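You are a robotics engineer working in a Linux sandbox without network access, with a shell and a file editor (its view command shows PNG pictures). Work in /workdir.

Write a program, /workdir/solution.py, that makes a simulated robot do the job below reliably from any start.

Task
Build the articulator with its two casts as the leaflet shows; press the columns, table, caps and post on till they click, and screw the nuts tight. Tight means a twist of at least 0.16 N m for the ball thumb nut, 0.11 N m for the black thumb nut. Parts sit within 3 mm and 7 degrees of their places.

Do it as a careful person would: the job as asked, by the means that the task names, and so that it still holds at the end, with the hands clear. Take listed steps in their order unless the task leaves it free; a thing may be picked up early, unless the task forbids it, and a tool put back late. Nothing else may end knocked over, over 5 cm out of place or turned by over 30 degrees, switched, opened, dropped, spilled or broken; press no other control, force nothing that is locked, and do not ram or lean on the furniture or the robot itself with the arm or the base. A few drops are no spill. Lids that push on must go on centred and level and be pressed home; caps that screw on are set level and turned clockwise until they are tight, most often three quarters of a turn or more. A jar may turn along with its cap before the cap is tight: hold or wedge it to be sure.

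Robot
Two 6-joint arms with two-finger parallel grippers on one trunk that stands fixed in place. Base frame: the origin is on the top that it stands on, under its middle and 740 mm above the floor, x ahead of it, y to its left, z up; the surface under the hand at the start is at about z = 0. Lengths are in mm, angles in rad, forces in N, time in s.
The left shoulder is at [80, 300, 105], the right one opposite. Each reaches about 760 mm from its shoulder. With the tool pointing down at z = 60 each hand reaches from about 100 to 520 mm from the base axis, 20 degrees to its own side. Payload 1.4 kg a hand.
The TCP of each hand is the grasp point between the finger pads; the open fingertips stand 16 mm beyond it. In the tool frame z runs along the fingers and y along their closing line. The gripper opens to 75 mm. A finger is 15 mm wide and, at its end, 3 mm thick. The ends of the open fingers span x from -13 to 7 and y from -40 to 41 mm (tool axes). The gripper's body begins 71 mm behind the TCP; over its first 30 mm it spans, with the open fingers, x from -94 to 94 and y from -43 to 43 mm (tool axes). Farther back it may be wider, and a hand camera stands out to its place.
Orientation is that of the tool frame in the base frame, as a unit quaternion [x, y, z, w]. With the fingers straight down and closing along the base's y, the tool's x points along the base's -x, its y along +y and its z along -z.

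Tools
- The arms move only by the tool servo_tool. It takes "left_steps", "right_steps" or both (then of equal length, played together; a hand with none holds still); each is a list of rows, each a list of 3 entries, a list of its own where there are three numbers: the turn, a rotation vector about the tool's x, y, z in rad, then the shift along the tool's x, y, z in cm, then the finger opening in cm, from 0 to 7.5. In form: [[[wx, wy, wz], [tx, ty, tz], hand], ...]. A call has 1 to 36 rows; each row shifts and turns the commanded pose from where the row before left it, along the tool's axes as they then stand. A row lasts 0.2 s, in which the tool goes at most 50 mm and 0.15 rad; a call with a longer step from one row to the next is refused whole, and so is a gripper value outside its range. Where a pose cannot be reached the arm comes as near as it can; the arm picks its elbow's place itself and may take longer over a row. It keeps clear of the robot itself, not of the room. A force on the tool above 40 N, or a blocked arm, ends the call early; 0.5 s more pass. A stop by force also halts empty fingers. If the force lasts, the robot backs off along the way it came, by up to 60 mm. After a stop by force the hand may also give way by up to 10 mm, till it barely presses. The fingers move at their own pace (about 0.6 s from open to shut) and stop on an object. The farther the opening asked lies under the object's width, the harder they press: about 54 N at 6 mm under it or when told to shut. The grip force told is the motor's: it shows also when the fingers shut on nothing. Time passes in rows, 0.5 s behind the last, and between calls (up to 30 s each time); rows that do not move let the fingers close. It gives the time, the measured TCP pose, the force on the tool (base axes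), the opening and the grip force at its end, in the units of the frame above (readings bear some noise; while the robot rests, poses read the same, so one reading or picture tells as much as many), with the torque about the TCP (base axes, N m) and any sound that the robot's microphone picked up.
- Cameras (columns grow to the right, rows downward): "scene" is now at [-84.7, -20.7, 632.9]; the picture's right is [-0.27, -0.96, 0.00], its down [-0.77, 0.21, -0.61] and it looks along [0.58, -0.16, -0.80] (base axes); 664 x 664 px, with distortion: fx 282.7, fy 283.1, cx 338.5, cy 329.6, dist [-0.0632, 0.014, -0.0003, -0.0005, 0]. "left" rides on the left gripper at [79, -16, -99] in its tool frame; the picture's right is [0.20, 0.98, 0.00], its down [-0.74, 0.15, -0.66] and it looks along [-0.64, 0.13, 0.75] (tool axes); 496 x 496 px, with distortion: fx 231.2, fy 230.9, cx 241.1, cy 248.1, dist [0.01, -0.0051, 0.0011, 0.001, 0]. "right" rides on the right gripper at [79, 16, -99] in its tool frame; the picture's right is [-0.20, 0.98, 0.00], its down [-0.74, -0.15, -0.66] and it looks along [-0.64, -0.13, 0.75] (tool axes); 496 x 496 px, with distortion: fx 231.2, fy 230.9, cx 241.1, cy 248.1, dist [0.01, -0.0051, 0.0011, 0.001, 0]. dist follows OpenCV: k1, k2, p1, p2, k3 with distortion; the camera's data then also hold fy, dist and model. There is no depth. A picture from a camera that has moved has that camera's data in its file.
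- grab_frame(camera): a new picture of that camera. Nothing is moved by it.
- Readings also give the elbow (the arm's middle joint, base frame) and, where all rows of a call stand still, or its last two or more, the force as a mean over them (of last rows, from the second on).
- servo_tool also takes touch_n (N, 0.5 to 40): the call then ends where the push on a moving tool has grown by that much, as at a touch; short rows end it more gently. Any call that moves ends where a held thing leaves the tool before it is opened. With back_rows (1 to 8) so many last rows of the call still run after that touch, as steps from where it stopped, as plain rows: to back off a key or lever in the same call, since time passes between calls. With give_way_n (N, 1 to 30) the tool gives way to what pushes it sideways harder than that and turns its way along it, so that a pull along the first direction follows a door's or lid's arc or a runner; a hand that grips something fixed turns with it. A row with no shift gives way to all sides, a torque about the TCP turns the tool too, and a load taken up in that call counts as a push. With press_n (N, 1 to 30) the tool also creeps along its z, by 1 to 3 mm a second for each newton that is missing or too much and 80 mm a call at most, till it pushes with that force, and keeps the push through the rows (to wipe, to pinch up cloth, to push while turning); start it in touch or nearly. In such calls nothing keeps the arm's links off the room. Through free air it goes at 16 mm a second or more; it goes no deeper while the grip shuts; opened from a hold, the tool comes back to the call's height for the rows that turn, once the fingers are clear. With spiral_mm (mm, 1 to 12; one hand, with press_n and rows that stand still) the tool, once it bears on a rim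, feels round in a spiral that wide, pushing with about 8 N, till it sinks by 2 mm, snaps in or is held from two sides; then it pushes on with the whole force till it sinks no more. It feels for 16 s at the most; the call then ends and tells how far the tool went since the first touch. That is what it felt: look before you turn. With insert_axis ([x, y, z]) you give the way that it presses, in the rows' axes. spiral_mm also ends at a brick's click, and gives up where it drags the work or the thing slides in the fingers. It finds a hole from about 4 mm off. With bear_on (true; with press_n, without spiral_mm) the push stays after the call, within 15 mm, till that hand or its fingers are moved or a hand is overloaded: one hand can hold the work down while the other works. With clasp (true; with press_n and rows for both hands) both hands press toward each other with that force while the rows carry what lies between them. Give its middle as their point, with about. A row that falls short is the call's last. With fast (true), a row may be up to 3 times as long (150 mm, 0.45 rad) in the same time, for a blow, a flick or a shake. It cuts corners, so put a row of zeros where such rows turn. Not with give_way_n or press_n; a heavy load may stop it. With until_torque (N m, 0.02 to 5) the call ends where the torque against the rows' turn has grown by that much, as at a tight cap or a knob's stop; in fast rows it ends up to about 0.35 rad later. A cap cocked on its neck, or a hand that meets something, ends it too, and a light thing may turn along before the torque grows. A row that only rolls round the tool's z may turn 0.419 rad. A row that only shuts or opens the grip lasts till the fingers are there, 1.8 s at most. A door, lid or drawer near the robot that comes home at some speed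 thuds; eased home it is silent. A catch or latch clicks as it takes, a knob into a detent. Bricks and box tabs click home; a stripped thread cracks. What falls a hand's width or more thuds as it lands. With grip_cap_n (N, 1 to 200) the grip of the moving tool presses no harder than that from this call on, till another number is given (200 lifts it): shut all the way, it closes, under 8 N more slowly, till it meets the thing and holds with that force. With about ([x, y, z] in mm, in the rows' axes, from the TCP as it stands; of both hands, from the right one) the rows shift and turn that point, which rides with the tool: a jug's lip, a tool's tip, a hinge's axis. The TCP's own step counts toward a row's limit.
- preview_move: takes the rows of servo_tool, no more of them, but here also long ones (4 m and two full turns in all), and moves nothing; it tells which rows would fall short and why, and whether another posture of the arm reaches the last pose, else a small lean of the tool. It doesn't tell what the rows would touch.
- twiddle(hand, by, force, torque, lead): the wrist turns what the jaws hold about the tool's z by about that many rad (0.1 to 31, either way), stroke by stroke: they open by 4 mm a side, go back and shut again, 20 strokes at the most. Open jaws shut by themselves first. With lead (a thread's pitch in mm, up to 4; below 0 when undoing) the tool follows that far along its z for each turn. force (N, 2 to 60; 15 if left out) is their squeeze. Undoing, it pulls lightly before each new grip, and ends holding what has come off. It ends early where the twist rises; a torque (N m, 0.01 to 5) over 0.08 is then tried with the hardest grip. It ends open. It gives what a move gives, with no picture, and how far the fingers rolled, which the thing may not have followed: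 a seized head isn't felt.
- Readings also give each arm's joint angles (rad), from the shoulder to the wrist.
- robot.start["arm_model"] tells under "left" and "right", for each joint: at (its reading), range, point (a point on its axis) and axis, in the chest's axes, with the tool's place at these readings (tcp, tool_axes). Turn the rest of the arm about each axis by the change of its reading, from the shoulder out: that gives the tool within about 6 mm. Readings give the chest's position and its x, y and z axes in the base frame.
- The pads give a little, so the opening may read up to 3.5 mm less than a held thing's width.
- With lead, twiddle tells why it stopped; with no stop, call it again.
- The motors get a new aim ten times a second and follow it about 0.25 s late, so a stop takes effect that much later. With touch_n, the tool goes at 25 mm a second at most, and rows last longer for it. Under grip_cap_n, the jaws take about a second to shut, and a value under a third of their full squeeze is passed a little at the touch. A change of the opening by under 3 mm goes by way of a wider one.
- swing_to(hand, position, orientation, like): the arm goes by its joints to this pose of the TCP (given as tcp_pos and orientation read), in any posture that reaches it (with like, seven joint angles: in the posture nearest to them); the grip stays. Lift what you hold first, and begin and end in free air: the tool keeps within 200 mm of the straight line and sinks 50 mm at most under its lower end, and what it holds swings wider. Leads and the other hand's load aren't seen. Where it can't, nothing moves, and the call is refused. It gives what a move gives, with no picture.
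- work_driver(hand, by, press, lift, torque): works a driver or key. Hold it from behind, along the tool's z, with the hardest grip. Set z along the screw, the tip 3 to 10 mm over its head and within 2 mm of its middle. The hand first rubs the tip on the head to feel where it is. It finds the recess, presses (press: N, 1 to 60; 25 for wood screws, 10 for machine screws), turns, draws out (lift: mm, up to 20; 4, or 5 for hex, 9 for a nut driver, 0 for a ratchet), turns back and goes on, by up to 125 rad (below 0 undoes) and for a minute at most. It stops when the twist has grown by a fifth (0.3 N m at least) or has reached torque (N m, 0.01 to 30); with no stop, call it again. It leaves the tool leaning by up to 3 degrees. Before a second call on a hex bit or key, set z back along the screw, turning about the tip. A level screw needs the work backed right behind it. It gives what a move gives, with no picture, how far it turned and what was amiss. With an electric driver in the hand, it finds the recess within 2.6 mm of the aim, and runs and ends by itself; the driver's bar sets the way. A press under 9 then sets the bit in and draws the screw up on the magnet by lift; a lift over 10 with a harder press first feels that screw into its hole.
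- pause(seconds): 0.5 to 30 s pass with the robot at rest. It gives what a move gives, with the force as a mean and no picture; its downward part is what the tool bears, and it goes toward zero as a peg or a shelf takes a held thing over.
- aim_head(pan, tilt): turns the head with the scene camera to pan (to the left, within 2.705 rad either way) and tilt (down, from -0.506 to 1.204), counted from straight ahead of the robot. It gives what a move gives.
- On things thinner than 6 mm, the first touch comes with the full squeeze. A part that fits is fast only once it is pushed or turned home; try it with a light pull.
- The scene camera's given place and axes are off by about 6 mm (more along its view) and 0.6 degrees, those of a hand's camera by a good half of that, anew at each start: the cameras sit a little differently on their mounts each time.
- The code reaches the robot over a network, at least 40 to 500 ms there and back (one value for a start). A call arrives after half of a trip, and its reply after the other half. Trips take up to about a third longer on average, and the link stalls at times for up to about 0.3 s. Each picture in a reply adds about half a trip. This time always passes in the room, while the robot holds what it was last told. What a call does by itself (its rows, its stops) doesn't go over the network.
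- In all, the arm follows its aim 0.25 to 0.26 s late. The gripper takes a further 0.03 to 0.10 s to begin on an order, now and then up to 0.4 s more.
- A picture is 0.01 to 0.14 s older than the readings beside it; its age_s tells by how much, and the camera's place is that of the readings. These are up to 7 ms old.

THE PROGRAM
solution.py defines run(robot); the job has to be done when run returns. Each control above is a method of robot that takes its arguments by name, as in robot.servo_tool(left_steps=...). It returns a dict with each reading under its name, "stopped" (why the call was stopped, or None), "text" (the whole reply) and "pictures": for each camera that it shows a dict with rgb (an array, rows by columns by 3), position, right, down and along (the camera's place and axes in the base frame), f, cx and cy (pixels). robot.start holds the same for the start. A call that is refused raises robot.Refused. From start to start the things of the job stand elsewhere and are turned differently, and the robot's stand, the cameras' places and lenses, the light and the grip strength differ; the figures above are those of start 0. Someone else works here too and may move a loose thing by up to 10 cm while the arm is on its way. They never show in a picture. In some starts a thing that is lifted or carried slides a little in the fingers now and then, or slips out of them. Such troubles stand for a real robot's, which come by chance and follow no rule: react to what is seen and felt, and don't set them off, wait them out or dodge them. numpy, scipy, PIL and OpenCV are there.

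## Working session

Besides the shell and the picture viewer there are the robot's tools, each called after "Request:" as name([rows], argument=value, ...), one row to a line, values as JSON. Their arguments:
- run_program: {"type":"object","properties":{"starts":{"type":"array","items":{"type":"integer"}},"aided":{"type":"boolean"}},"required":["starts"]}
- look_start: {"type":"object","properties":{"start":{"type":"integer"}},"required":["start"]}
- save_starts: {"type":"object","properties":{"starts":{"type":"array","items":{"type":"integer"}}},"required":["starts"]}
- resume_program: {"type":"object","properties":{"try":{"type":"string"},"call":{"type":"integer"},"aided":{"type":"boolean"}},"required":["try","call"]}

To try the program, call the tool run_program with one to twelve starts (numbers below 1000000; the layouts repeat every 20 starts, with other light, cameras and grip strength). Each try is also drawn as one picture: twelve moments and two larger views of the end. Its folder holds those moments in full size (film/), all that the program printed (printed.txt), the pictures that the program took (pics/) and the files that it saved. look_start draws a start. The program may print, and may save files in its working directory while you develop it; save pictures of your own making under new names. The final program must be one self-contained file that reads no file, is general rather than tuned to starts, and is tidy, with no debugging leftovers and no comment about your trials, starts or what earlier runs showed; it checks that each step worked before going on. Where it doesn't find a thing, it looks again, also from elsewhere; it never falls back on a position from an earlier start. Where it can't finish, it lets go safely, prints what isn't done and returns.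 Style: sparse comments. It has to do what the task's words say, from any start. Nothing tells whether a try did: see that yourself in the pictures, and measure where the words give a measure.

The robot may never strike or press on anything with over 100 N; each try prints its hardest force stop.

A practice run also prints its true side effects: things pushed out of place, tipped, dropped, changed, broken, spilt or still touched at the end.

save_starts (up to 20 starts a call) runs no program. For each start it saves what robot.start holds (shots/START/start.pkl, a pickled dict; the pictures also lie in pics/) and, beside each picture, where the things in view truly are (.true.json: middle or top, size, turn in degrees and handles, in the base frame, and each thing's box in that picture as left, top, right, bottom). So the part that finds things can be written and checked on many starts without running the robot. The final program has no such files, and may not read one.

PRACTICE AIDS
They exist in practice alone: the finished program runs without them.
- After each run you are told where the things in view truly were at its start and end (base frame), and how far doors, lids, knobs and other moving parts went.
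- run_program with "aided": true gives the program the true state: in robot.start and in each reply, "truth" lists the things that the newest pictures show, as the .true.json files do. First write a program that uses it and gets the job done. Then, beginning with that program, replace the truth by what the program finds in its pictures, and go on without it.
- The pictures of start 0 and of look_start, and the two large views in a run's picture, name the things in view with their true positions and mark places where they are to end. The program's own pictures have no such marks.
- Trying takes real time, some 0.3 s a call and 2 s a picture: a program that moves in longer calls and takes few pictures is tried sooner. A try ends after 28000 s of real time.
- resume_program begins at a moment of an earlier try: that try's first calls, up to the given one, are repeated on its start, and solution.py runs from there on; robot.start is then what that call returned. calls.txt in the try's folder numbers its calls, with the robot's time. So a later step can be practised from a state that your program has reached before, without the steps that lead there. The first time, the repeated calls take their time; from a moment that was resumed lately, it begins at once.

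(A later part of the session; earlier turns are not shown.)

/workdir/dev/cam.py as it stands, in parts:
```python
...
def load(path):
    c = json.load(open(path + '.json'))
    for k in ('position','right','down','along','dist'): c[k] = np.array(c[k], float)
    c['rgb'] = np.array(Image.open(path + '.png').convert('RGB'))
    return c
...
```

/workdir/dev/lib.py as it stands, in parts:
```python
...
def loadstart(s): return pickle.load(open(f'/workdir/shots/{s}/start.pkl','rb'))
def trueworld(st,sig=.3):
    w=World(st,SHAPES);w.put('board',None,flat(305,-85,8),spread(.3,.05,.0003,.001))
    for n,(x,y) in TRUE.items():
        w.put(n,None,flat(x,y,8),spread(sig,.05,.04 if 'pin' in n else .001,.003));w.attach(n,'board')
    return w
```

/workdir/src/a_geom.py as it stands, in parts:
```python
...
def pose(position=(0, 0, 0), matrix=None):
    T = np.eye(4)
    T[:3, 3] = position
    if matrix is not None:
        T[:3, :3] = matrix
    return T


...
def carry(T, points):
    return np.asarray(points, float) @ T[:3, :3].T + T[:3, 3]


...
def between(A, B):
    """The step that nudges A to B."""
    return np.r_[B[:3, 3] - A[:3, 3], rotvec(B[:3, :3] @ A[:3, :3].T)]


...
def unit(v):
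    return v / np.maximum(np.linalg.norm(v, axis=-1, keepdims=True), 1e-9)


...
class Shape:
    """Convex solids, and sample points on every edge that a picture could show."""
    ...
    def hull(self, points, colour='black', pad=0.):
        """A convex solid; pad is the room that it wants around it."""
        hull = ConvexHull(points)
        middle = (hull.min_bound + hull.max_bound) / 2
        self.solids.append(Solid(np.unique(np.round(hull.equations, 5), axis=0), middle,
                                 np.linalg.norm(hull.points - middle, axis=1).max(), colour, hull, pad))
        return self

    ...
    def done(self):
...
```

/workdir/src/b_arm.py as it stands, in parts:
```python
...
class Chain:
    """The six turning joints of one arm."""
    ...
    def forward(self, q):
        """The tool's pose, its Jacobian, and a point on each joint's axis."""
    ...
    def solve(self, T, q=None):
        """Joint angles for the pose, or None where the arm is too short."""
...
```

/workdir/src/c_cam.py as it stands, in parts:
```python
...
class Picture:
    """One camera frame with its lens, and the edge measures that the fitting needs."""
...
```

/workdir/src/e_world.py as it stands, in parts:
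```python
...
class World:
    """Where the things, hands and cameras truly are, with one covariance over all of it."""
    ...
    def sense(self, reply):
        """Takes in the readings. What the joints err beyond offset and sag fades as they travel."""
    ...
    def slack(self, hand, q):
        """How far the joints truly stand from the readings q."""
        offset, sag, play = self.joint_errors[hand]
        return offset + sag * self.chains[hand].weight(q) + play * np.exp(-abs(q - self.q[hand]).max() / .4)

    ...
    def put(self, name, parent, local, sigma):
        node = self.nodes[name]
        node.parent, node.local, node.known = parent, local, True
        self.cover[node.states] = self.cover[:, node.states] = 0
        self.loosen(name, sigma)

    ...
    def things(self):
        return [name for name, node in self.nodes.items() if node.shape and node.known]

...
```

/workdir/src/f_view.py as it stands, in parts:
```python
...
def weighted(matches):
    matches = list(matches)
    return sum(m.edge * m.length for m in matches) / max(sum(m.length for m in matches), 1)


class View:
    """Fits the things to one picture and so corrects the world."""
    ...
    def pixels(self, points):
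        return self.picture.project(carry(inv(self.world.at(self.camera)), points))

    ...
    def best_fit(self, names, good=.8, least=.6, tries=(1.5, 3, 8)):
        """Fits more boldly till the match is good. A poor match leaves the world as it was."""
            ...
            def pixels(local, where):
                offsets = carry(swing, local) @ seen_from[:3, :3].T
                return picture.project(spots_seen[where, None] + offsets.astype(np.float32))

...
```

```bash
cd /workdir && cat src/e_world.py src/f_view.py
```

```text
# ---------------------------------------------------------------- the filter

def spread(shift, lift, tip, twist):
    """Standard deviations of a pose step: sideways, up, tipping and about the upright."""
    return np.array([shift, shift, lift, tip, tip, twist], float)


class Node:
    """A pose in the frame of a parent, with six error states from index on."""

    def __init__(self, name, index, shape=None):
        self.name, self.shape, self.states = name, shape, slice(index, index + 6)
        self.parent, self.local, self.known = None, np.eye(4), False


class World:
    """Where the things, hands and cameras truly are, with one covariance over all of it."""
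    PLAY = np.array([.002, .002, .0025, .003, .003, .003])

    def __init__(self, start, shapes):
        names = list(shapes) + ['scene'] + [hand + end for hand in HANDS for end in (' camera', ' foot')]
        self.nodes = {name: Node(name, 6 * i, shapes.get(name)) for i, name in enumerate(names)}
        self.errors = {hand: slice(6 * len(names) + 18 * i, 6 * len(names) + 18 * i + 18) for i, hand in enumerate(HANDS)}
        self.size = 6 * len(names) + 36
        self.cover = np.zeros((self.size, self.size))
        self.chains = {hand: Chain(start['arm_model'][hand], np.array(start['chest position'])) for hand in HANDS}
        self.joint_errors = {hand: np.zeros((3, 6)) for hand in HANDS}
        self.q, self.read, self.gap, self.fingers_seen = {}, {}, {}, dict.fromkeys(HANDS, 0)
        self.sense(start)
        for hand in HANDS:
            self.joint_errors[hand][1, 3] = .005
            self.loosen(hand + ' foot', (8, 4, 3, .008, .014, 0), self.chains[hand].point[1])
            sigma = np.r_[.012, .018, .02, .038, .03, .04, 0, .0007, .0015, .006, .005, 0, self.PLAY]
            self.cover[self.errors[hand], self.errors[hand]] = np.diag(sigma ** 2)
            mount = inv(self.read[hand]) @ Picture(start['pictures'][hand]).told
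            self.put(hand + ' camera', hand, mount, (3.2, 2.2, 3.4, .005, .005, .005))

    def sense(self, reply):
        """Takes in the readings. What the joints err beyond offset and sag fades as they travel."""
        for hand in HANDS:
            self.read[hand] = pose(reply[hand + '_tcp_pos'], Rotation.from_quat(reply[hand + '_orientation']).as_matrix())
            q = np.array(reply[hand + '_joint angles'])[Chain.JOINTS]
            exact = self.chains[hand].solve(self.read[hand], q)
            q = exact if exact is not None and abs(exact - q).max() < .03 else q
            travel = abs(q - self.q.get(hand, q))
            keep = np.exp(-travel / .4 - travel.max() / .6 - .05 * (travel.max() > .002))
            play = np.arange(self.errors[hand].stop - 6, self.errors[hand].stop)
            self.joint_errors[hand][2] *= keep
            self.cover[play] *= keep[:, None]
            self.cover[:, play] *= keep
            self.cover[play, play] += self.PLAY ** 2 * (1 - keep ** 2)
            self.q[hand], self.gap[hand] = q, reply[hand + '_finger_gap']

    def slack(self, hand, q):
        """How far the joints truly stand from the readings q."""
        offset, sag, play = self.joint_errors[hand]
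        return offset + sag * self.chains[hand].weight(q) + play * np.exp(-abs(q - self.q[hand]).max() / .4)

    def at(self, name):
        return self.locate(name)[0]

    def locate(self, name):
        """The pose in the base frame and its Jacobian over the states."""
        J = np.zeros((6, self.size))
        if name is None:
            return np.eye(4), J
        if name in HANDS:
            q, chain = self.q[name], self.chains[name]
            T, Jq, _ = chain.forward(q + self.slack(name, q))
            foot, J = self.locate(name + ' foot')
            J = lever(foot[:3, :3] @ T[:3, 3]) @ J
            J[:, self.errors[name]] = turned(foot) @ np.c_[Jq, Jq * chain.weight(q), Jq]
            return foot @ T, J
        node = self.nodes[name]
        parent, J = self.locate(node.parent)
        T = parent @ node.local
        J = lever(T[:3, 3] - parent[:3, 3]) @ J
        J[:, node.states] = turned(parent)
        return T, J

    def relative(self, name, parent):
        (T, J), (P, Jp) = self.locate(name), self.locate(parent)
        return inv(P) @ T, turned(P).T @ (J - lever(T[:3, 3] - P[:3, 3]) @ Jp)

    def doubt(self, name, parent):
        J = self.relative(name, parent)[1]
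        return np.sqrt(np.maximum(((J @ self.cover) * J).sum(1), 0))

    def put(self, name, parent, local, sigma):
        node = self.nodes[name]
        node.parent, node.local, node.known = parent, local, True
        self.cover[node.states] = self.cover[:, node.states] = 0
        self.loosen(name, sigma)

    def loosen(self, name, sigma, about=(0, 0, 0)):
        node = self.nodes[name]
        A = lever(-node.local[:3, :3] @ np.asarray(about, float))
        self.cover[node.states, node.states] += A @ np.diag(np.square(sigma)) @ A.T

    def attach(self, name, parent):
        node = self.nodes[name]
        node.local, J = self.relative(name, parent)
        node.parent = parent
        self.cover[node.states] = J @ self.cover
        self.cover[:, node.states] = self.cover @ J.T

    def expect(self, name, parent, local, sigma):
        """Takes in that name lies about there in the parent's frame."""
        now, J = self.relative(name, parent)
        gain = self.cover @ J.T @ np.linalg.inv(J @ self.cover @ J.T + np.diag(np.square(sigma)))
        self.apply(gain @ between(now, local))
        self.cover = self.cover - gain @ J @ self.cover

    def apply(self, step):
        for node in self.nodes.values():
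            node.local = nudge(node.local, step[node.states])
        for hand in HANDS:
            self.joint_errors[hand] = self.joint_errors[hand] + step[self.errors[hand]].reshape(3, 6)

    def save(self):
        return [(n.parent, n.local, n.known) for n in self.nodes.values()], dict(self.joint_errors), self.cover.copy()

    def restore(self, saved):
        for node, state in zip(self.nodes.values(), saved[0]):
            node.parent, node.local, node.known = state
        self.joint_errors, self.cover = dict(saved[1]), saved[2].copy()

    def things(self):
        return [name for name, node in self.nodes.items() if node.shape and node.known]

    def shape(self, name):
        return hand_shape(name, round(self.gap[name])) if name in HANDS else self.nodes[name].shape

    def limbs(self, hand, q=None):
        """The arm's links as one shape in the base frame."""
        q = self.q[hand] if q is None else q
        joints = carry(self.at(hand + ' foot'), self.chains[hand].forward(q + self.slack(hand, q))[2])
        shape, ball = Shape(8), unit(np.r_[box(-1, 1, -1, 1, -1, 1), np.eye(3), -np.eye(3)])
        for a, b, radius in ((joints[0] - 60 * UP, joints[1], 62), (joints[1], joints[2], 58), (joints[2], joints[3], 58), (joints[3], joints[5], 52)):
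            shape.hull(np.r_[a + radius * ball, b + radius * ball])
        return shape.done()


# ---------------------------------------------------------------- fitting pictures

Edges = namedtuple('Edges', 'pixel normal length move outward')
Match = namedtuple('Match', 'edge length tint share')


def weighted(matches):
    matches = list(matches)
    return sum(m.edge * m.length for m in matches) / max(sum(m.length for m in matches), 1)


class View:
    """Fits the things to one picture and so corrects the world."""

    def __init__(self, world, camera, data):
        self.world, self.picture, self.hand = world, Picture(data), camera if camera in HANDS else None
        self.camera, self.matches = camera + ' camera' if self.hand else camera, {}
        if not world.nodes[self.camera].known:
            world.put(camera, None, self.picture.told, (3, 3, 3, .005, .005, .005))
        self.arms = [(world.limbs(hand), np.eye(4), 5) for hand in HANDS if hand != camera]
        self.balance()

    def balance(self):
        """Sets the picture's colours right by the board."""
        if self.world.nodes['board'].known:
            points = carry(self.world.at('board'), BOARD.skin[0][BOARD.skin[1][:, 2] > .9][::4])
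            points = points[self.clear(points)]
            if len(points) > 12:
                self.picture.balance(BOARD_COLOUR / np.median(self.picture.sample(self.pixels(points)), axis=0))

    def pixels(self, points):
        return self.picture.project(carry(inv(self.world.at(self.camera)), points))

    def clear(self, points, without=None):
        """Which of the points the camera sees."""
        world, C = self.world, self.world.at(self.camera)
        local = carry(inv(C), points)
        seen = (local[:, 2] > 25) & (np.hypot(local[:, 0], local[:, 1]) < 1.75 * local[:, 2])
        seen &= self.picture.inside(self.picture.project(local))
        blockers = [(world.shape(n), world.at(n), -.25) for n in world.things() if n not in ('board', without)]
        blockers += [(world.shape(h), world.at(h), 1.2 if h == self.hand else 8) for h in HANDS if h != without]
        for shape, T, margin in blockers + self.arms:
            i, back = np.flatnonzero(seen), inv(T)
            if len(i):
                seen[i] = ~shape.hides(carry(back, C[:3, 3]), carry(back, points[i]), margin)
        return seen

    def visible(self, names):
        """For each thing the edge samples and skin samples that should show, and their share of all."""
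        world, eye, samples, points = self.world, self.world.at(self.camera)[:3, 3], [], []
        for name in names:
            T, shape = world.at(name), world.shape(name)
            near = carry(inv(T), eye)
            skin = np.flatnonzero((unit(near - shape.skin[0]) * shape.skin[1]).sum(1) > .35)
            samples += [shape.showing(near), skin[:0] if name in HANDS + ('board',) else skin[::len(skin) // 120 + 1]]
            points += [carry(T, shape.point[samples[-2]]), carry(T, shape.skin[0][samples[-1]])]
        seen = self.clear(np.concatenate(points), self.hand if self.hand in names else None)
        seen = np.split(seen, np.cumsum([len(i) for i in samples]))
        return {name: (samples[2 * k][seen[2 * k]], samples[2 * k + 1][seen[2 * k + 1]], seen[2 * k].mean())
                for k, name in enumerate(names) if seen[2 * k].sum() >= 12}

    def motion(self, T, local):
        """Pixels of a thing's points, and how they move with a step of its pose T (camera axes)."""
        points = carry(T, local)
        pixel = self.picture.project(points)
        slope = (self.picture.project(points[:, None] + .1 * np.eye(3)) - pixel[:, None]).transpose(0, 2, 1) * 10
        return pixel, np.concatenate([slope, np.cross((points - T[:3, 3])[:, None], slope)], 2)

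    def edges(self, shape, T, index):
        pixel, move = self.motion(T, shape.point[index])
        along, outward = (np.einsum('nij,nj->ni', move[:, :, :3], v @ T[:3, :3].T)
                          for v in (shape.step[index], unit(shape.n1[index] + shape.n2[index])))
        normal = unit(along[:, ::-1] * (1, -1))
        return Edges(pixel, normal, np.minimum(np.linalg.norm(along, axis=1), 4), move, (outward * normal).sum(1))

    def search(self, shown, cover, chance):
        """A beam search along the directions in which the things' place in the picture is least sure.
        Returns the step of the states and what stays of their covariance, or None where they are sure."""
        world, lines, skins = self.world, [], []
        values, vectors = np.linalg.eigh(cover)
        root = vectors * np.sqrt(np.maximum(values, 0))
        for name, (index, skin, _) in shown.items():
            (T, J), shape = world.relative(name, self.camera), world.shape(name)
            edges, (spots, shift) = self.edges(shape, T, index), self.motion(T, shape.skin[0][skin])
            lines.append((edges.pixel, edges.normal, edges.length, edges.move @ (J @ root)))
            skins.append((spots, shape.skin[2][skin], shift @ (J @ root)))
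        lines, skins = ([np.concatenate(c) for c in zip(*rows)] for rows in (lines, skins))
        pixel, normal, length, move = (c[np.random.default_rng(0).permutation(len(c))[:300]] for c in lines)
        spots, colours, shift = (c[np.random.default_rng(0).permutation(len(c))[:120]] for c in skins)
        across = np.einsum('ni,nik->nk', normal, move) * np.sqrt(length / length.sum())[:, None]
        sizes, ways = (part[:7] for part in np.linalg.svd(across, full_matrices=False)[1:])
        if sizes[0] < .9:
            return None
        move, shift = ((m @ ways.T).reshape(-1, len(ways)).T.astype(np.float32) for m in (move, shift))
        best, width = np.zeros((1, len(ways))), np.full(len(ways), 1.1)
        for blur, keep in ((6, 200), (6, 200), (3, 150), (3, 100), (1.5, 40), (1.5, 10), (1.5, 1)):
            if sizes[0] > 1.2 * blur or blur < 2:
                count = int(np.clip(np.prod(np.maximum(3 * sizes / blur, 1)) * 6, 300, 3500))
                trials = np.r_[best, best[chance.integers(len(best), size=count)] + chance.normal(size=(count, len(ways))) * width]
                score = self.picture.edge_score(pixel + (trials @ move).reshape(len(trials), -1, 2), normal, length, blur)
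                score += .4 * self.picture.tint_score(spots + (trials @ shift).reshape(len(trials), -1, 2), colours)
                best = trials[np.argsort(.003 * (trials ** 2).sum(1) - score)[:keep]]
                width = np.minimum(.45 * blur / np.maximum(sizes, 1e-6), .5)
        left = np.minimum((.1 * sizes[0] + .5) / np.maximum(sizes, 1e-6), 1)
        taken = root @ (ways * np.sqrt(1 - left ** 2)[:, None]).T
        return root @ (best[0] @ ways), cover - taken @ taken.T

    def measure(self, name, shown, reach):
        """What a thing's edges tell of its pose in the camera's frame: information and pull."""
        (T, J), shape, (index, skin, share) = self.world.relative(name, self.camera), self.world.shape(name), shown
        edges = self.edges(shape, T, index)
        offset, strength, contrast = self.picture.find_edges(edges.pixel, edges.normal, reach)
        offset = offset + .2 * np.tanh(2 * contrast)
        A = np.c_[np.einsum('ni,nij->nj', edges.normal, edges.move), np.tanh(2 * contrast), edges.outward]
        weight = edges.length * 1.2 * strength ** 2 / (strength ** 2 + 100) / (1 + (offset / (reach / 3.5)) ** 2) ** 2
        H, pull = A.T @ (A * weight[:, None]), A.T @ (weight * offset)
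        biases = H[:6, 6:] @ np.linalg.inv(H[6:, 6:] + np.diag([1 / .15 ** 2, 1 / .12 ** 2]))
        H, pull = H[:6, :6] - biases @ H[6:, :6], pull[:6] - biases @ pull[6:]
        grain = .25 * norm(carry(T, shape.middle)) / self.picture.focal[0]
        flaws = np.linalg.inv(np.eye(6) + H * np.square(np.r_[[grain] * 3, [.001 + .5 * grain / shape.radius] * 3]))
        length = edges.length.sum() + 1e-6
        tint = self.picture.tint_score(self.picture.project(carry(T, shape.skin[0][skin])), shape.skin[2][skin])
        match = Match(edges.length @ ((abs(offset) < 1) & (strength > 3)) / length, length, tint if len(skin) else 1., share)
        return J, flaws @ H, flaws @ pull, match

    def fit(self, names, boldness=1.5, seed=0):
        """Updates the world with these things' edges, and returns how well each matched."""
        world, total, chance = self.world, np.zeros(self.world.size), np.random.default_rng(seed)
        rough, shown = world.cover * boldness, self.visible(names)
        for _ in range(2):
            found = self.search(shown, rough, chance) if shown else None
            if found is None:
                break
            step, rough = found
            world.apply(step)
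            total += step
            shown = self.visible(names)
        if not shown:
            return {}
        for reach in (3.5, 3, 2.5, 2, 2):
            found = {name: self.measure(name, samples, reach) for name, samples in shown.items()}
            J = np.concatenate([f[0] for f in found.values()])
            HJ = np.concatenate([f[1] @ f[0] for f in found.values()])
            pull = np.concatenate([f[2] for f in found.values()])
            reachable = world.cover @ J.T
            gain = np.linalg.solve((np.eye(len(J)) + HJ @ reachable).T, reachable.T).T
            step = gain @ (pull + HJ @ total) - total
            world.apply(step)
            total += step
        cover = world.cover - gain @ HJ @ world.cover
        world.cover = (cover + cover.T) / 2
        return {name: f[3] for name, f in found.items()}

    def best_fit(self, names, good=.8, least=.6, tries=(1.5, 3, 8)):
        """Fits more boldly till the match is good. A poor match leaves the world as it was."""
        before, best = self.world.save(), None
        for seed, boldness in enumerate(tries):
            self.world.restore(before)
            matches = self.fit(names, boldness, seed)
            if best is None or weighted(matches.values()) > best[0] + .02:
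                best = weighted(matches.values()), matches, self.world.save()
            if best[0] >= good or not matches:
                break
        self.world.restore(best[2] if best[0] >= least else before)
        return best[1]

    def guesses(self, name, rest, floor, spots):
        """Likely poses of a thing that rests on the floor, by its main colour and its upper edges."""
        shape, picture = self.world.shape(name), self.picture
        points, upward = carry(rest, shape.skin[0]), shape.skin[1] @ rest[2, :3] > .5
        colours, counts = np.unique(shape.skin[2][upward], return_counts=True)
        colour = colours[counts.argmax()]
        core = points[shape.skin[2] == colour]
        core = core[np.random.default_rng(0).permutation(len(core))[:36]]
        anchor = core[np.linalg.norm(core - core.mean(0), axis=1).argmin()]
        rim = shape.showing(carry(inv(rest), (0, 0, 1e4)))
        rim = rim[np.random.default_rng(0).permutation(len(rim))[:90]]
        rim, along = carry(rest, shape.point[rim]), unit(shape.step[rim]) @ rest[:3, :3].T
        if TURNS[name] == 0 and abs(rest[2, 2]) > .9:
            anchor, yaws = np.array([0, 0, core[:, 2].mean()]), [0.]
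        else:
            yaws = np.arange(0, 2 * np.pi / max(TURNS[name], 1), min(4.5 / shape.radius, .25) if name != 'board' else .03)
        marks = carry(floor, spots + anchor * UP)
        keep = np.flatnonzero(picture.tint(colour)[picture.cells(self.pixels(marks))] > (.3 if yaws[-1] else .1))
        spots = spots[keep[self.clear(marks[keep])]]
        seen_from, found = inv(self.world.at(self.camera)) @ floor, []
        spots_seen = carry(seen_from, spots).astype(np.float32)
        for yaw in yaws if len(spots) else ():
            swing = flat(yaw=yaw) @ pose(anchor * (-1, -1, 0))

            def pixels(local, where):
                offsets = carry(swing, local) @ seen_from[:3, :3].T
                return picture.project(spots_seen[where, None] + offsets.astype(np.float32))

            tint = picture.tint(colour)[picture.cells(pixels(core, slice(None)))].mean(1)
            top = np.argsort(-tint)[:600]
            ends = pixels(rim, top)
            normals = (pixels(rim + along, top) - ends)[..., ::-1] * (1, -1)
            score = tint[top] * (picture.edge_score(ends, normals, np.ones(len(rim)), 3) + .1)
            found += [(score[k], pose(spots[top[k]]) @ swing @ rest) for k in np.argsort(-score)[:60]]
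        return found

    def spots(self, name):
        """The floor that a thing may rest on, and places all over it."""
        if name == 'board':
            return flat(z=8), np.array(list(product(range(150, 560, 8), range(-400, 400, 8), (0.,))))
        grid = np.array(list(product(range(-210, 211, 4), range(-410, 411, 4), (0.,))))
        grid[(abs(grid[:, :2]) > BOARD.high[:2]).any(1), 2] = BOARD.low[2]
        return self.world.at('board'), grid

    def crowded(self, name, T):
        """Whether another thing already takes up that place."""
        world, points = self.world, carry(T, self.world.shape(name).cloud)
        return any(world.shape(other).distance(carry(inv(world.at(other)), points), 1) < -3
                   for other in world.things() if other not in (name, 'board', world.nodes[name].parent))

    def candidates(self, name):
        world = self.world
        if name in PINS and world.nodes['rack'].known:
            holes = [flat(0, y) for y in RACK_HOLES]
            taken = [world.relative(pin, 'rack')[0][:3, 3] for pin in PINS if world.nodes[pin].known]
            yield from (('rack', T, spread(.3, .2, .03, 0)) for T in holes if all(norm(p - T[:3, 3]) > 12 for p in taken))
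        if name in PINS:
            return
        floor, spots = self.spots(name)
        found, tried = sorted(self.guesses(name, np.eye(4), floor, spots), key=lambda guess: -guess[0]), []
        for score, T in found:
            if len(tried) == 4 or score < max(.6 * found[0][0], .15):
                return
            steps = [between(T, other) for other in tried]
            if all(norm(step[:3]) + norm(step[3:]) * world.shape(name).radius > 14 for step in steps):
                if name == 'board':
                    yield None, floor @ T, spread(8, 1, .003, .03)
                elif not self.crowded(name, floor @ T):
                    yield 'board', T, spread(3, .05, .001, min(3 / world.shape(name).radius, .15) * bool(TURNS[name]))
                else:
                    continue
                tried.append(T)

    def find(self, names):
        """Looks all over the picture for things that are missing. Of things that look alike, the best
        match is settled first."""
        world, names = self.world, list(names)
        while names:
            before, best = world.save(), None
            for name in names:
                for parent, local, sigma in list(self.candidates(name)):
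                    world.put(name, parent, local, sigma)
                    if parent == 'rack':
                        world.loosen(name, spread(0, 0, .025, 0), (0, 0, 20))
                    match = self.fit([name]).get(name)
                    if match and match.edge > .6 and match.tint > .45 and match.share > .45 and not self.crowded(name, world.at(name)):
                        score = match.edge + .5 * match.tint + .3 * match.share
                        if best is None or score > best[0]:
                            best = score, name, world.save(), match
                    world.restore(before)
            if best is None:
                return
            world.restore(best[2])
            names.remove(best[1])
            self.matches[best[1]] = best[3]
```

```bash
cd /workdir && cat dev/lib.py dev/base0.py dev/t9.py; ls runs
```

```text
import os;os.environ['OMP_NUM_THREADS']=os.environ['OPENBLAS_NUM_THREADS']='1'
import sys,glob,pickle,time,os,json
from PIL import Image,ImageDraw
for _f in sorted(glob.glob('/workdir/src/[a-z]_*.py')): exec(compile(open(_f).read(),_f,'exec'))
np.set_printoptions(precision=2,suppress=True,linewidth=170)
def tile(ims,cols,out='/workdir/pics/a.png'):
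    w=max(i.width for i in ims);h=max(i.height for i in ims)
    W=Image.new('RGB',(w*cols,h*((len(ims)+cols-1)//cols)))
    for k,i in enumerate(ims): W.paste(i,(k%cols*w,k//cols*h))
    W.save(out)
def overlay(view,S=2,names=None,gamma=.75,text=''):
    w=view.world;im=cv2.resize((255*(view.picture.rgb/255.)**gamma).astype(np.uint8),None,fx=S,fy=S,interpolation=cv2.INTER_CUBIC)
    for group in ([w.things()]+([[view.hand]] if view.hand else []) if names is None else [names] if names else []):
        for n,(i,_,_) in view.visible(group).items():
            if len(i):
                e=view.edges(w.shape(n),w.relative(n,view.camera)[0],i)
                for p in (e.pixel+.5)*S-.5: cv2.circle(im,(int(round(p[0])),int(round(p[1]))),0,(0,255,255),-1)
    im=Image.fromarray(im);im=im.rotate(180) if view.hand else im
    if text: ImageDraw.Draw(im).text((5,im.height-14),text,fill=(255,255,0))
    return im
TRUE={'base':(310,-85),'red column':(420,155),'blue column':(420,220),'cross bar':(230,55),'left ball nut':(360,155),'right ball nut':(360,220),'incisal table':(300,155),'black nut':(405,-50),
 'left teal cap':(240,160),'right teal cap':(240,220),'red cap':(405,-110),'post':(300,220),'green plate':(225,-200),'lower cast':(230,-297),'upper cast':(230,-394),'wax bite':(327,60),'orange plate':(320,-240),'upper frame':(430,-360),
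 'left lock pin':(415,-170),'right lock pin':(415,-210),'incisal pin':(415,-250),'rack':(415,-210)}
def loadlog(run):
    L=pickle.load(open(f'/workdir/runs/{run}/log.pkl','rb'));return L['log'] if isinstance(L,dict) else L
def loadstart(s): return pickle.load(open(f'/workdir/shots/{s}/start.pkl','rb'))
def trueworld(st,sig=.3):
    w=World(st,SHAPES);w.put('board',None,flat(305,-85,8),spread(.3,.05,.0003,.001))
    for n,(x,y) in TRUE.items():
        w.put(n,None,flat(x,y,8),spread(sig,.05,.04 if 'pin' in n else .001,.003));w.attach(n,'board')
    return w
import numpy as np, cv2, json, pickle, os, time
from scipy.spatial.transform import Rotation as Rot
np.set_printoptions(precision=2,suppress=True,linewidth=160)
DOWN = np.array([[-1., 0, 0], [0, 1, 0], [0, 0, -1]])
def Rz(a): return Rot.from_euler('z', a, degrees=True).as_matrix()
def Ry(a): return Rot.from_euler('y', a, degrees=True).as_matrix()
def Rx(a): return Rot.from_euler('x', a, degrees=True).as_matrix()
def ori(yaw=0, pitch=0, roll=0):
    return Rz(yaw) @ Ry(-pitch) @ DOWN @ Rz(roll)

class B:
    def __init__(s, robot):
        s.r = robot; s.last = robot.start
        s.gap = {h: 7.5 for h in ('left', 'right')}
        s.cmd = {h: s.pose(h) for h in s.gap}
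        s.log = []
    def pose(s, h):
        return np.array(s.last[h + '_tcp_pos'], float), Rot.from_quat(s.last[h + '_orientation']).as_matrix()
    def rows(s, p0, R0, p1, R1, gap, step=30, rstep=0.14):
        rv = Rot.from_matrix(R0.T @ R1).as_rotvec()
        n = int(max(1, np.ceil(np.linalg.norm(p1 - p0) / step), np.ceil(np.linalg.norm(rv) / rstep)))
        out = []; R = R0
        for i in range(n):
            out.append([list(rv / n), list(R.T @ (p1 - p0) / n / 10), gap])
            R = R @ Rot.from_rotvec(rv / n).as_matrix()
        return out
    def go(s, h, p, R, step=30, still=0, **k):
        p0, R0 = s.cmd[h]
        rows = s.rows(p0, R0, np.array(p, float), R, s.gap[h], step) + [[[0, 0, 0], [0, 0, 0], s.gap[h]]] * still
        s.last = s.r.servo_tool(**{h + '_steps': rows}, **k)
        p1, R1 = s.pose(h)
        s.cmd[h] = (np.array(p, float), R)
        extra = [l for l in s.last['text'].split('\n') if not l.startswith(('left_', 'right_', 'chest', 'head', 'time')) and 'joints allow' not in l]
        if s.last['stopped'] or 'out of reach' in s.last['text']: s.cmd[h] = p1, R1
        print(h[0], np.round(p, 1), 'err', p1 - p, np.degrees(Rot.from_matrix(R1 @ R.T).as_rotvec()), s.last[h + '_force'], s.last[h + '_finger_gap'], s.last['time'], extra)
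        return s.last
    def shot(s, h):
        r = s.r.grab_frame(camera=h)
        s.log.append(dict(h=h, last={k: v for k, v in s.last.items() if k != 'pictures'}, pic=r['pictures'][h]))
    def save(s):
        pickle.dump(dict(start=s.r.start, log=s.log), open('log.pkl', 'wb'))
from lib import *
GROUPS=[['board'],['base'],['red column'],['blue column'],['rack'],['green plate'],['orange plate'],['lower cast'],['upper cast'],['wax bite'],['upper frame'],['cross bar'],['incisal table','black nut'],['left teal cap'],['right teal cap'],['red cap'],['left ball nut'],['right ball nut'],['left lock pin'],['right lock pin'],['incisal pin'],['post']]
for s in eval(sys.argv[1]):
    st=loadstart(s);w=World(st,SHAPES);v=View(w,'scene',st['pictures']['scene']);t=time.time();ts=[]
    for g in GROUPS:
        t0=time.time();v.find(g);ts.append(round(time.time()-t0,1))
        if g==['board']: v.balance()
    out=[]
    B=flat(305,-85,8)@inv(w.at('board'))
    if B[0,0]<0: B=flat(305,-85,8,np.pi)@inv(w.at('board'))
    for n in TRUE:
        if not w.nodes[n].known: out.append(n+' --');continue
        T=B@w.at(n);e=min(norm(T[:2,3]-TRUE[m]) for m in TRUE if m.split()[-2:]==n.split()[-2:]);y=np.degrees(wrap(yaw_of(T)*TURNS[n])/max(TURNS[n],1))
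        if e>3 or abs(y)>5: out.append(f'{n} {e:.0f}mm {y:.0f}d {np.round(v.matches[n],2)}')
    print(s,w.at('board')[:3,3].round(),round(time.time()-t),out)
print(ts,{k:np.round(m,2).tolist() for k,m in v.matches.items()})
002_start1
003_start2
004_start2
005_start2
006_start2
007_start2
007_start7
```

View /workdir/start0/pics/000_scene.png

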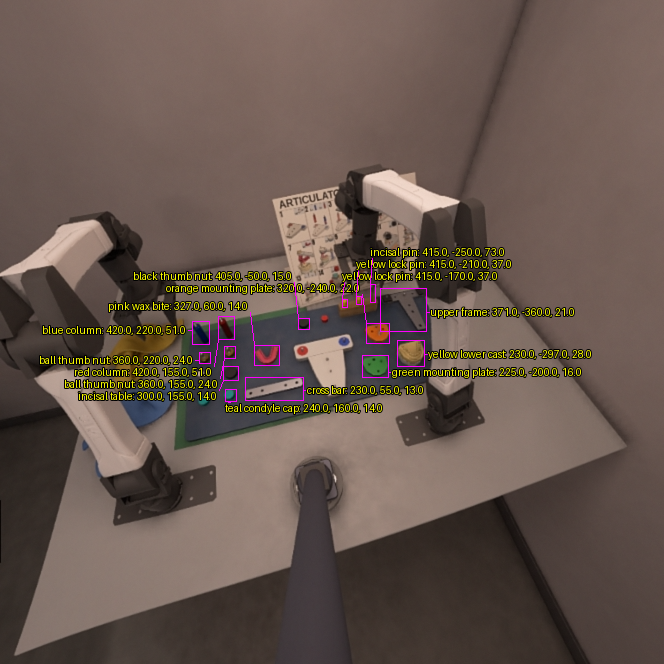

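View /workdir/pics/leaflet.png

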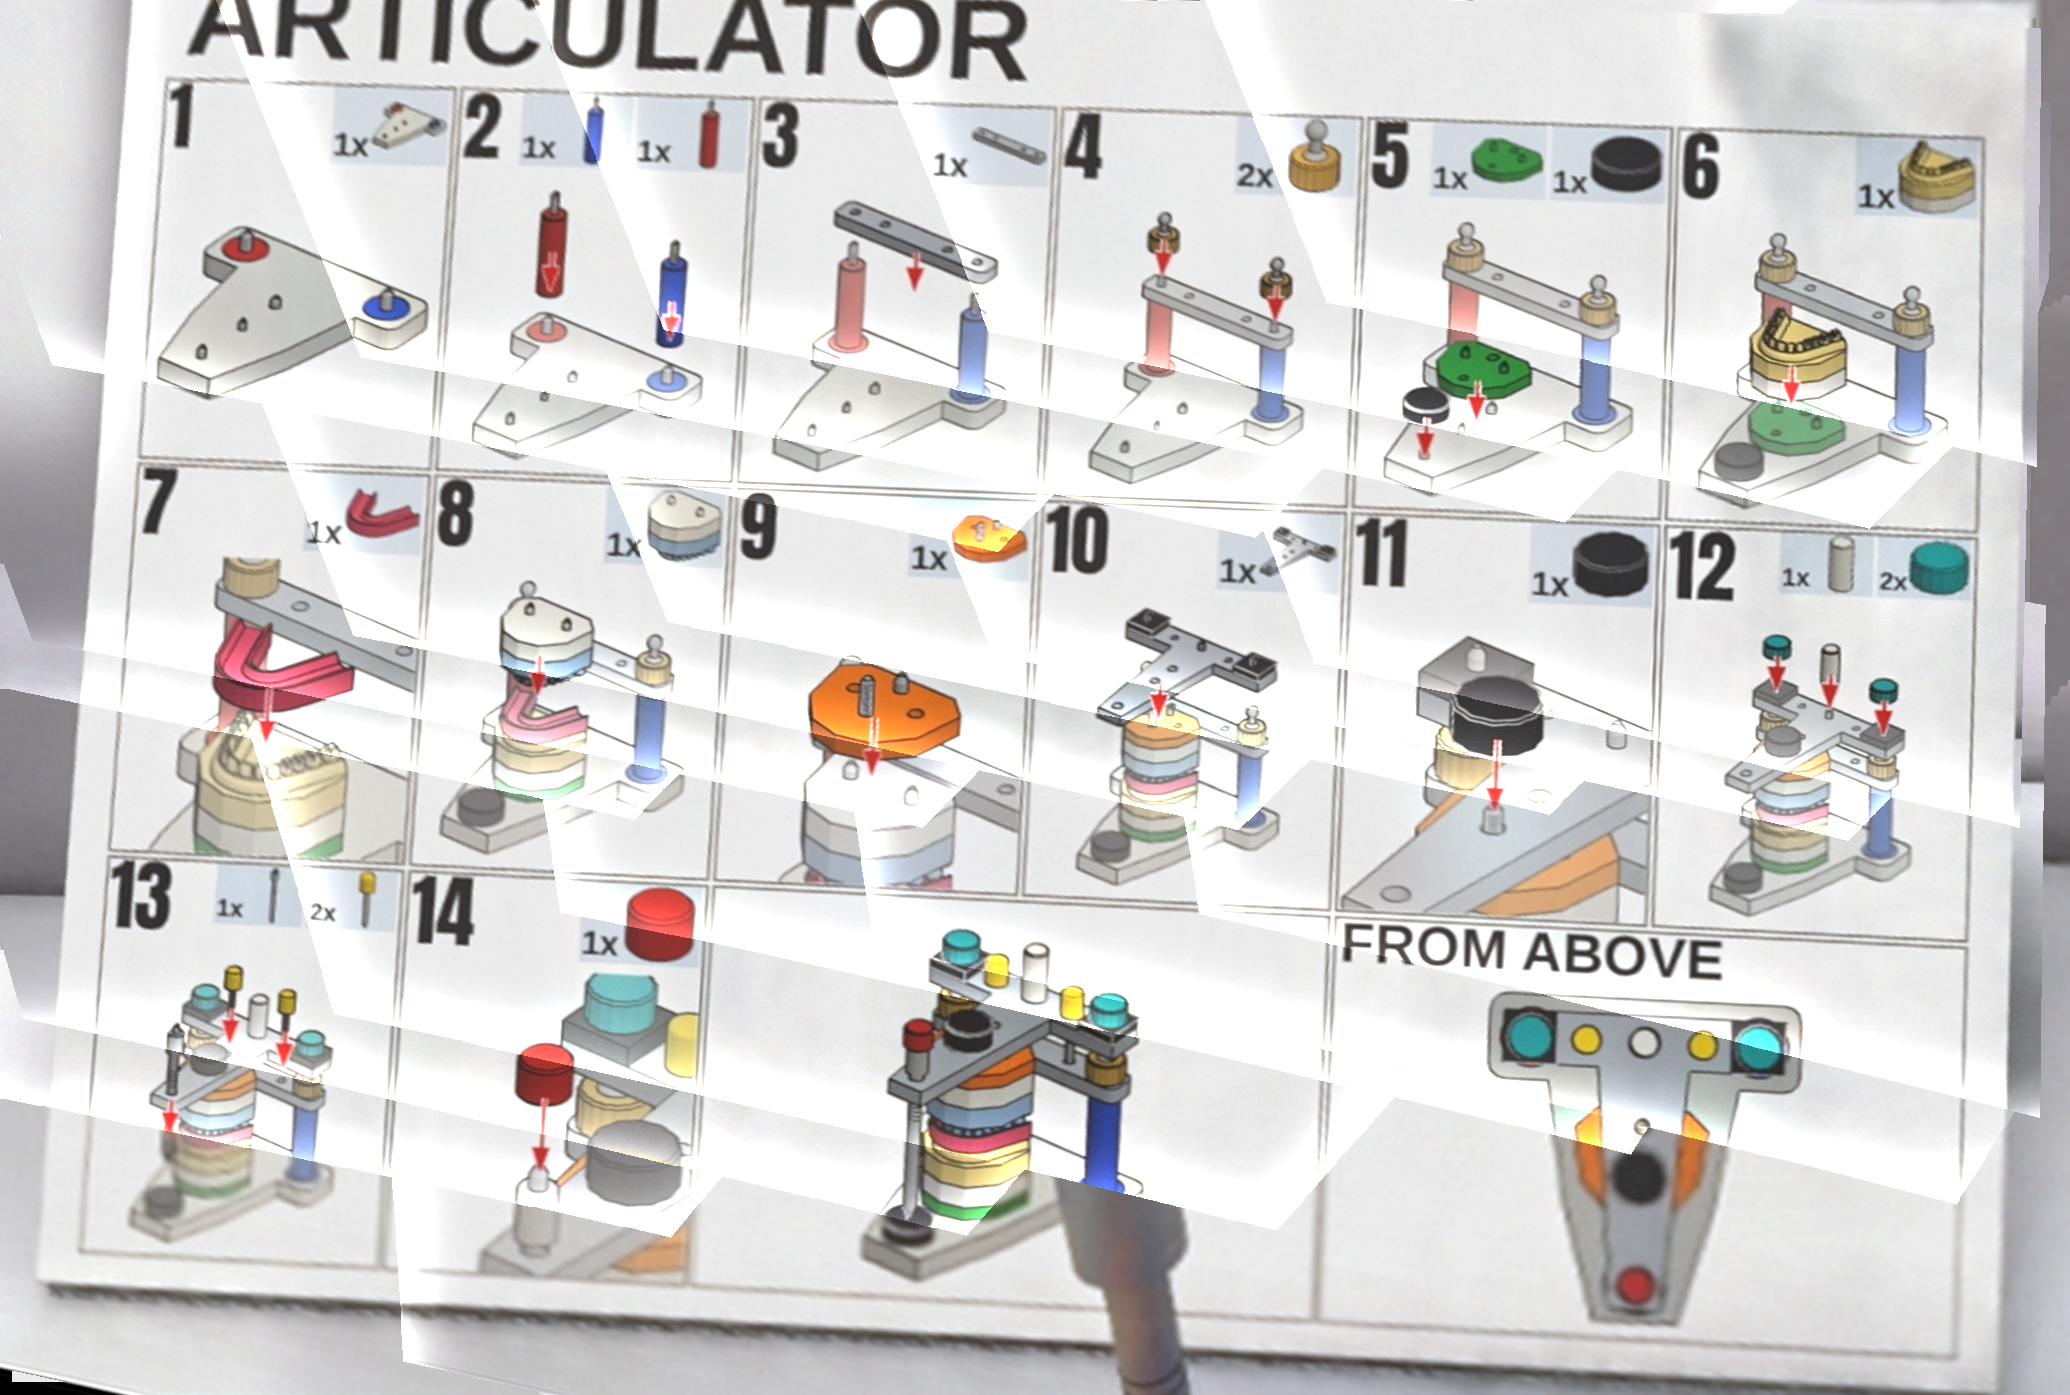

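```bash
cd /workdir && cat solution.py | sed -n 38,200p; ls pics; ls runs/007_start2 runs/007_start2/pics | head -80; cat start0/pics/000_scene.true.json 2>/dev/null | head -50; ls shots/0 shots/0/pics
```

```text
        r = s.r.grab_frame(camera=h)
        s.log.append(dict(h=h, last={k: v for k, v in s.last.items() if k != 'pictures'}, pic=r['pictures'][h]))
    def save(s):
        pickle.dump(dict(start=s.r.start, log=s.log), open('log.pkl', 'wb'))

def run(robot):
    b = B(robot)
    def shot(h, p, yaw, pitch):
        b.go(h, p, ori(yaw, pitch)); b.shot(h)
    b.go('right', [400, -220, 190], ori(0, 20))
    b.go('right', [330, -100, 190], ori(0, 20))
    for p, yaw, pitch in [([420, -100, 80], 0, 30), ([470, -100, 100], -20, 50), ([400, -90, 90], -60, 20), ([330, -85, 90], 0, 50), ([300, -110, 90], 0, 50), ([290, -200, 95], 0, 50),
        ([300, -300, 105], 0, 45), ([290, -394, 110], 0, 45), ([420, -400, 95], 0, 45), ([480, -420, 90], 0, 30), ([300, -350, 190], 0, 30), ([480, -230, 200], 0, 35),
        ([300, -100, 190], 0, 30), ([300, 30, 80], 40, 40), ([340, 60, 70], 60, 30), ([240, 70, 50], 90, 0), ([260, 20, 50], 30, 0)]:
        shot('right', p, yaw, pitch)
    b.go('right', [260, -150, 150], ori(0, 0))
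    b.go('right', [220, -330, 150], ori(0, 0))
    for p, yaw, pitch in [
        ([450, 190, 170], 0, 25), ([400, 190, 150], 0, 10), ([330, 190, 130], 0, 0), ([320, 190, 70], 0, 0), ([280, 190, 60], 0, 0), ([240, 190, 70], -60, 0), ([290, 190, 70], 50, 0),
        ([300, 190, 100], 0, 50), ([330, 190, 100], 0, 40), ([340, 190, 150], 0, 40), ([440, 190, 160], 0, 50), ([330, 100, 130], -30, 0),
        ([370, 60, 50], 0, 0), ([327, 40, 50], -70, 0), ([340, 60, 50], 40, 0), ([260, 55, 50], 0, 0), ([230, 55, 50], -70, 0), ([290, 0, 70], -50, 0), ([300, -70, 90], -50, 30)]:
        shot('left', p, yaw, pitch)
    b.go('left', [300, 100, 170], ori(0, 20))
    b.go('left', [220, 380, 150], ori(0, 0))
    b.shot('scene')
    b.save()
a.png
all.png
b.png
leaflet.png
runs/007_start2:
calls.txt
film
film.png
log.pkl
pics
printed.txt
solution.py

runs/007_start2/pics:
000_left.json
000_left.png
000_right.json
000_right.png
000_scene.json
000_scene.png
004_right.json
004_right.png
007_right.json
007_right.png
009_right.json
009_right.png
011_right.json
011_right.png
014_right.json
014_right.png
016_right.json
016_right.png
018_right.json
018_right.png
020_right.json
020_right.png
023_right.json
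023_right.png
025_right.json
025_right.png
027_right.json
027_right.png
030_right.json
030_right.png
032_right.json
032_right.png
034_right.json
034_right.png
037_right.json
037_right.png
039_right.json
039_right.png
041_right.json
041_right.png
046_left.json
046_left.png
048_left.json
048_left.png
051_left.json
051_left.png
053_left.json
053_left.png
055_left.json
055_left.png
057_left.json
057_left.png
060_left.json
060_left.png
062_left.json
062_left.png
064_left.json
064_left.png
066_left.json
066_left.png
069_left.json
069_left.png
071_left.json
071_left.png
073_left.json
073_left.png
076_left.json
076_left.png
078_left.json
078_left.png
shots/0:
pics
start.pkl

shots/0/pics:
000_left.json
000_left.png
000_left.true.json
000_right.json
000_right.png
000_right.true.json
000_scene.json
000_scene.png
000_scene.true.json
```

```bash
cd /workdir && cat > /tmp/q.py <<'E'
import sys;sys.path.insert(0,'/workdir/dev')
from lib import *
st=loadstart(0);w=trueworld(st);v=View(w,'scene',st['pictures']['scene'])
m=v.best_fit(w.things());print(weighted(m.values()))
C=w.at('scene')
def back(u,vv,z=0):
    from scipy.optimize import least_squares
    return least_squares(lambda p:v.pixels(np.array([[p[0],p[1],z]]))[0]-(u,vv),[200,0]).x
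for p in [(316,482),(292,482),(341,482),(316,456),(316,510),(628,446),(15,655),(150,395),(120,420),(150,330),(130,300),(290,310),(428,290)]: print(p,back(*p))
print(st['pictures']['left'].keys(), st['pictures']['left']['right'], st['pictures']['left']['position'])
print(st['text'][:1500])
ch=w.chains['right'];print(ch.axis,ch.point,ch.at,w.q)
E
python3 /tmp/q.py; cat runs/007_start2/calls.txt | head -8; tail -5 runs/007_start2/printed.txt
```

```text
0.9002619626338627
(316, 482) [8.22 1.83]
(292, 482) [20.52 48.95]
(341, 482) [ -4.81 -47.1 ]
(316, 456) [57.47 -9.07]
(316, 510) [-40.28  12.59]
(628, 446) [-116.07 -685.54]
(15, 655) [-113.42  510.01]
(150, 395) [294.94 356.62]
(120, 420) [246.07 420.14]
(150, 330) [507.53 382.52]
(130, 300) [651.12 463.07]
(290, 310) [475.34 -21.55]
(428, 290) [ 445.03 -454.4 ]
dict_keys(['position', 'right', 'down', 'along', 'f', 'cx', 'cy', 'fy', 'dist', 'model', 'age_s', 'rgb']) [-0.21  0.98 -0.01] [319.7 281.2 206.7]
time: 0.0
left_tcp_pos: [399.4, 297.5, 108.2]
left_orientation: [-0.002, 1.0, -0.003, 0.003]
left_force: [1.4, -0.3, 0.7]
left_moment: [-0.01, -0.04, 0.0]
left_finger_gap: 74.9
left_gripper_force: 0.0
left_joint angles: [0.003, 0.428, 0.0, 1.368, 1.339, 1.564, 0.007]
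left_elbow: [189.5, 297.7, 343.7]
right_tcp_pos: [388.7, -219.2, 131.3]
right_orientation: [-0.002, 1.0, 0.003, 0.002]
right_force: [-0.4, 0.4, -0.4]
right_moment: [0.03, 0.0, 0.01]
right_finger_gap: 75.1
right_gripper_force: 0.1
right_joint angles: [0.211, 0.428, 0.0, 1.279, 1.431, 1.566, 0.206]
right_elbow: [188.3, -272.9, 344.5]
chest position: [0.4, 0.0, 105.0]
chest axes: [[1.0, 0.0, 0.0], [0.0, 1.0, 0.0], [0.0, 0.0, 1.0]]
head pan, tilt: [-0.269, 0.92]
[[ 0.    0.    1.  ]
 [-0.21  0.98  0.  ]
 [-0.21  0.98  0.  ]
 [-0.21  0.98  0.  ]
 [-0.98 -0.21 -0.  ]
 [ 0.    0.01 -1.  ]] [[  60.4 -300.    64.1]
 [  79.9 -295.8  105. ]
 [ 187.1 -272.7  345.2]
 [ 432.4 -220.   371.5]
 [ 471.3 -211.7  297.6]
 [ 432.7 -219.8  262.2]] [0.21 0.43 1.28 1.43 1.57 0.21] {'left': array([0.  , 0.43, 1.37, 1.34, 1.56, 0.01]), 'right': array([0.21, 0.43, 1.28, 1.43, 1.57, 0.21])}
1 1.2 s servo_tool
2 2.8 s servo_tool
3 4.3 s servo_tool
4 4.4 s grab_frame
5 5.8 s servo_tool
6 5.8 s grab_frame
7 7.8 s servo_tool
8 7.9 s grab_frame
l [230  55  50] err [ 0.  -0.3 -2. ] [0.38 0.15 0.36] [3.2, -5.1, 0.4] 74.9 68.7 []
l [290   0  70] err [ 2.   0.3 -1.3] [ 0.    0.   -0.41] [2.1, -2.4, 0.9] 74.9 70.1 []
l [300 -70  90] err [-0.3  0.9 -2.1] [ 0.03  0.29 -0.37] [3.1, -5.6, 1.5] 74.9 71.6 []
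l [300 100 170] err [ 0.5 -0.1 -1.1] [ 0.06 -0.04 -0.34] [-3.1, 2.4, -4.0] 74.9 73.6 []
l [220 380 150] err [ 1.2  0.7 -0.9] [ 0.23 -0.11  0.46] [-1.6, -1.7, -2.9] 74.9 76.2 []
```

```bash
cd /workdir && python3 - <<'E'
import re
s=open('src/e_world.py').read()
old=s[s.index("    def sense(self, reply):"):s.index("    def slack(self")]
new='''    def sense(self, reply):
        for hand in HANDS:
            self.q.setdefault(hand, np.array(reply[hand + '_joint angles'])[Chain.JOINTS])
            T = pose(reply[hand + '_tcp_pos'], Rotation.from_quat(reply[hand + '_orientation']).as_matrix())
            self.follow(hand, T, np.array(reply[hand + '_joint angles'])[Chain.JOINTS])
            self.gap[hand] = reply[hand + '_finger_gap']

    def follow(self, hand, T, q):
        """Takes in a read pose. What the joints err beyond offset and sag fades as they travel."""
        exact = self.chains[hand].solve(T, q)
        q = exact if exact is not None and abs(exact - q).max() < .1 else q
        travel = abs(q - self.q[hand])
        keep = np.exp(-travel / .4 - travel.max() / .6 - .05 * (travel.max() > .002))
        play = np.arange(self.errors[hand].stop - 6, self.errors[hand].stop)
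        self.joint_errors[hand] = self.joint_errors[hand] * [np.ones(6), np.ones(6), keep]
        self.cover[play] *= keep[:, None]
        self.cover[:, play] *= keep
        self.cover[play, play] += self.PLAY ** 2 * (1 - keep ** 2)
        self.read[hand], self.q[hand] = T, q

    def joints(self, hand, T, near=None):
        """The joint readings at which the hand truly has the pose T; None out of reach."""
        q = self.chains[hand].solve(inv(self.nodes[hand + ' foot'].local) @ T, near)
        return None if q is None else q - self.slack(hand, q - self.joint_errors[hand][0])

    def tool(self, hand, q):
        """The true pose of the hand at the joint readings q, and its joints' places."""
        foot = self.nodes[hand + ' foot'].local
        T, _, joints = self.chains[hand].forward(q + self.slack(hand, q))
        return foot @ T, carry(foot, joints)

'''
s=s.replace(old,new)
s=s.replace("self.q, self.read, self.gap, self.fingers_seen = {}, {}, {}, dict.fromkeys(HANDS, 0)","self.q, self.read, self.gap, self.mounts = {}, {}, {}, {}")
s=s.replace("""            mount = inv(self.read[hand]) @ Picture(start['pictures'][hand]).told
            self.put(hand + ' camera', hand, mount, (3.2, 2.2, 3.4, .005, .005, .005))""","""            self.mounts[hand] = inv(self.read[hand]) @ Picture(start['pictures'][hand]).told
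            self.put(hand + ' camera', hand, self.mounts[hand], (3.2, 2.2, 3.4, .005, .005, .005))""")
old=s[s.index("    def limbs(self"):]
new='''    def rods(self, hand, q=None):
        """The arm's links, each as two ends and a radius."""
        p = self.tool(hand, self.q[hand] if q is None else q)[1]
        return [(p[0] - 60 * UP, p[1], 50), (p[1], p[2], 45), (p[2], p[3], 45), (p[3], p[5], 42)]

    def limbs(self, hand):
        shape, ball = Shape(8), unit(np.r_[box(-1, 1, -1, 1, -1, 1), np.eye(3), -np.eye(3)])
        for a, b, radius in self.rods(hand):
            shape.hull(np.r_[a + (radius + 12) * ball, b + (radius + 12) * ball])
        return shape.done()
'''
s=s.replace(old,new)
open('src/e_world.py','w').write(s)
s=open('src/f_view.py').read()
s=s.replace("""        if not world.nodes[self.camera].known:
""","""        if self.hand:
            world.follow(camera, self.picture.told @ inv(world.mounts[camera]), world.q[camera])
        elif not world.nodes[camera].known:
""")
open('src/f_view.py','w').write(s)
E
python3 - <<'E'
import sys;sys.path.insert(0,'/workdir/dev')
from lib import *
L=pickle.load(open('/workdir/runs/007_start2/log.pkl','rb'));st=L['start']
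w=World(st,SHAPES)
print(repr(st['pictures']['left']['right'].tolist() if hasattr(st['pictures']['left']['right'],'tolist') else st['pictures']['left']['right']),list(st['pictures']['left']['position']),st['left_orientation'],st['left_joint angles'])
for e in L['log'][:36:3]:
    h=e['h']
    if h=='scene':continue
    w.sense(e['last']);T=Picture(e['pic']).told@inv(w.mounts[h]);d=between(w.read[h],T);print(d[:3],np.degrees(d[3:]),e['pic']['age_s'])
E
```

```text
[-0.2055, 0.9786, -0.005] [np.float64(318.6), np.float64(280.7), np.float64(230.8)] [-0.002, 1.0, -0.003, 0.001] [0.005, 0.431, 0.0, 1.271, 1.438, 1.566, 0.009]
[-0.42  0.44 -0.16] [ 0.05  0.12 -0.07] 0.036
[-0.25  0.03 -0.41] [-0.05  0.2   0.01] 0.048
[-0.55  0.22 -0.25] [-0.03  0.12 -0.14] 0.052
[-0.16  0.56 -0.11] [-0.    0.04 -0.  ] 0.038
[-0.33  0.41 -0.14] [-0.05  0.06  0.  ] 0.045
[-0.11  0.03 -0.02] [-0.12 -0.03  0.01] 0.033
[-0.25 -0.02 -0.13] [-0.03 -0.02  0.01] 0.024
[-0.29 -0.01 -0.09] [-0.03 -0.01  0.01] 0.04
[-0.43 -0.34 -0.19] [-0.12 -0.06 -0.13] 0.029
[-0.36 -0.19 -0.6 ] [-0.1  -0.03  0.04] 0.045
[0.26 0.26 0.29] [ 0.1   0.03 -0.07] 0.047
[ 0.21 -0.05 -0.07] [0.03 0.01 0.11] 0.034
```

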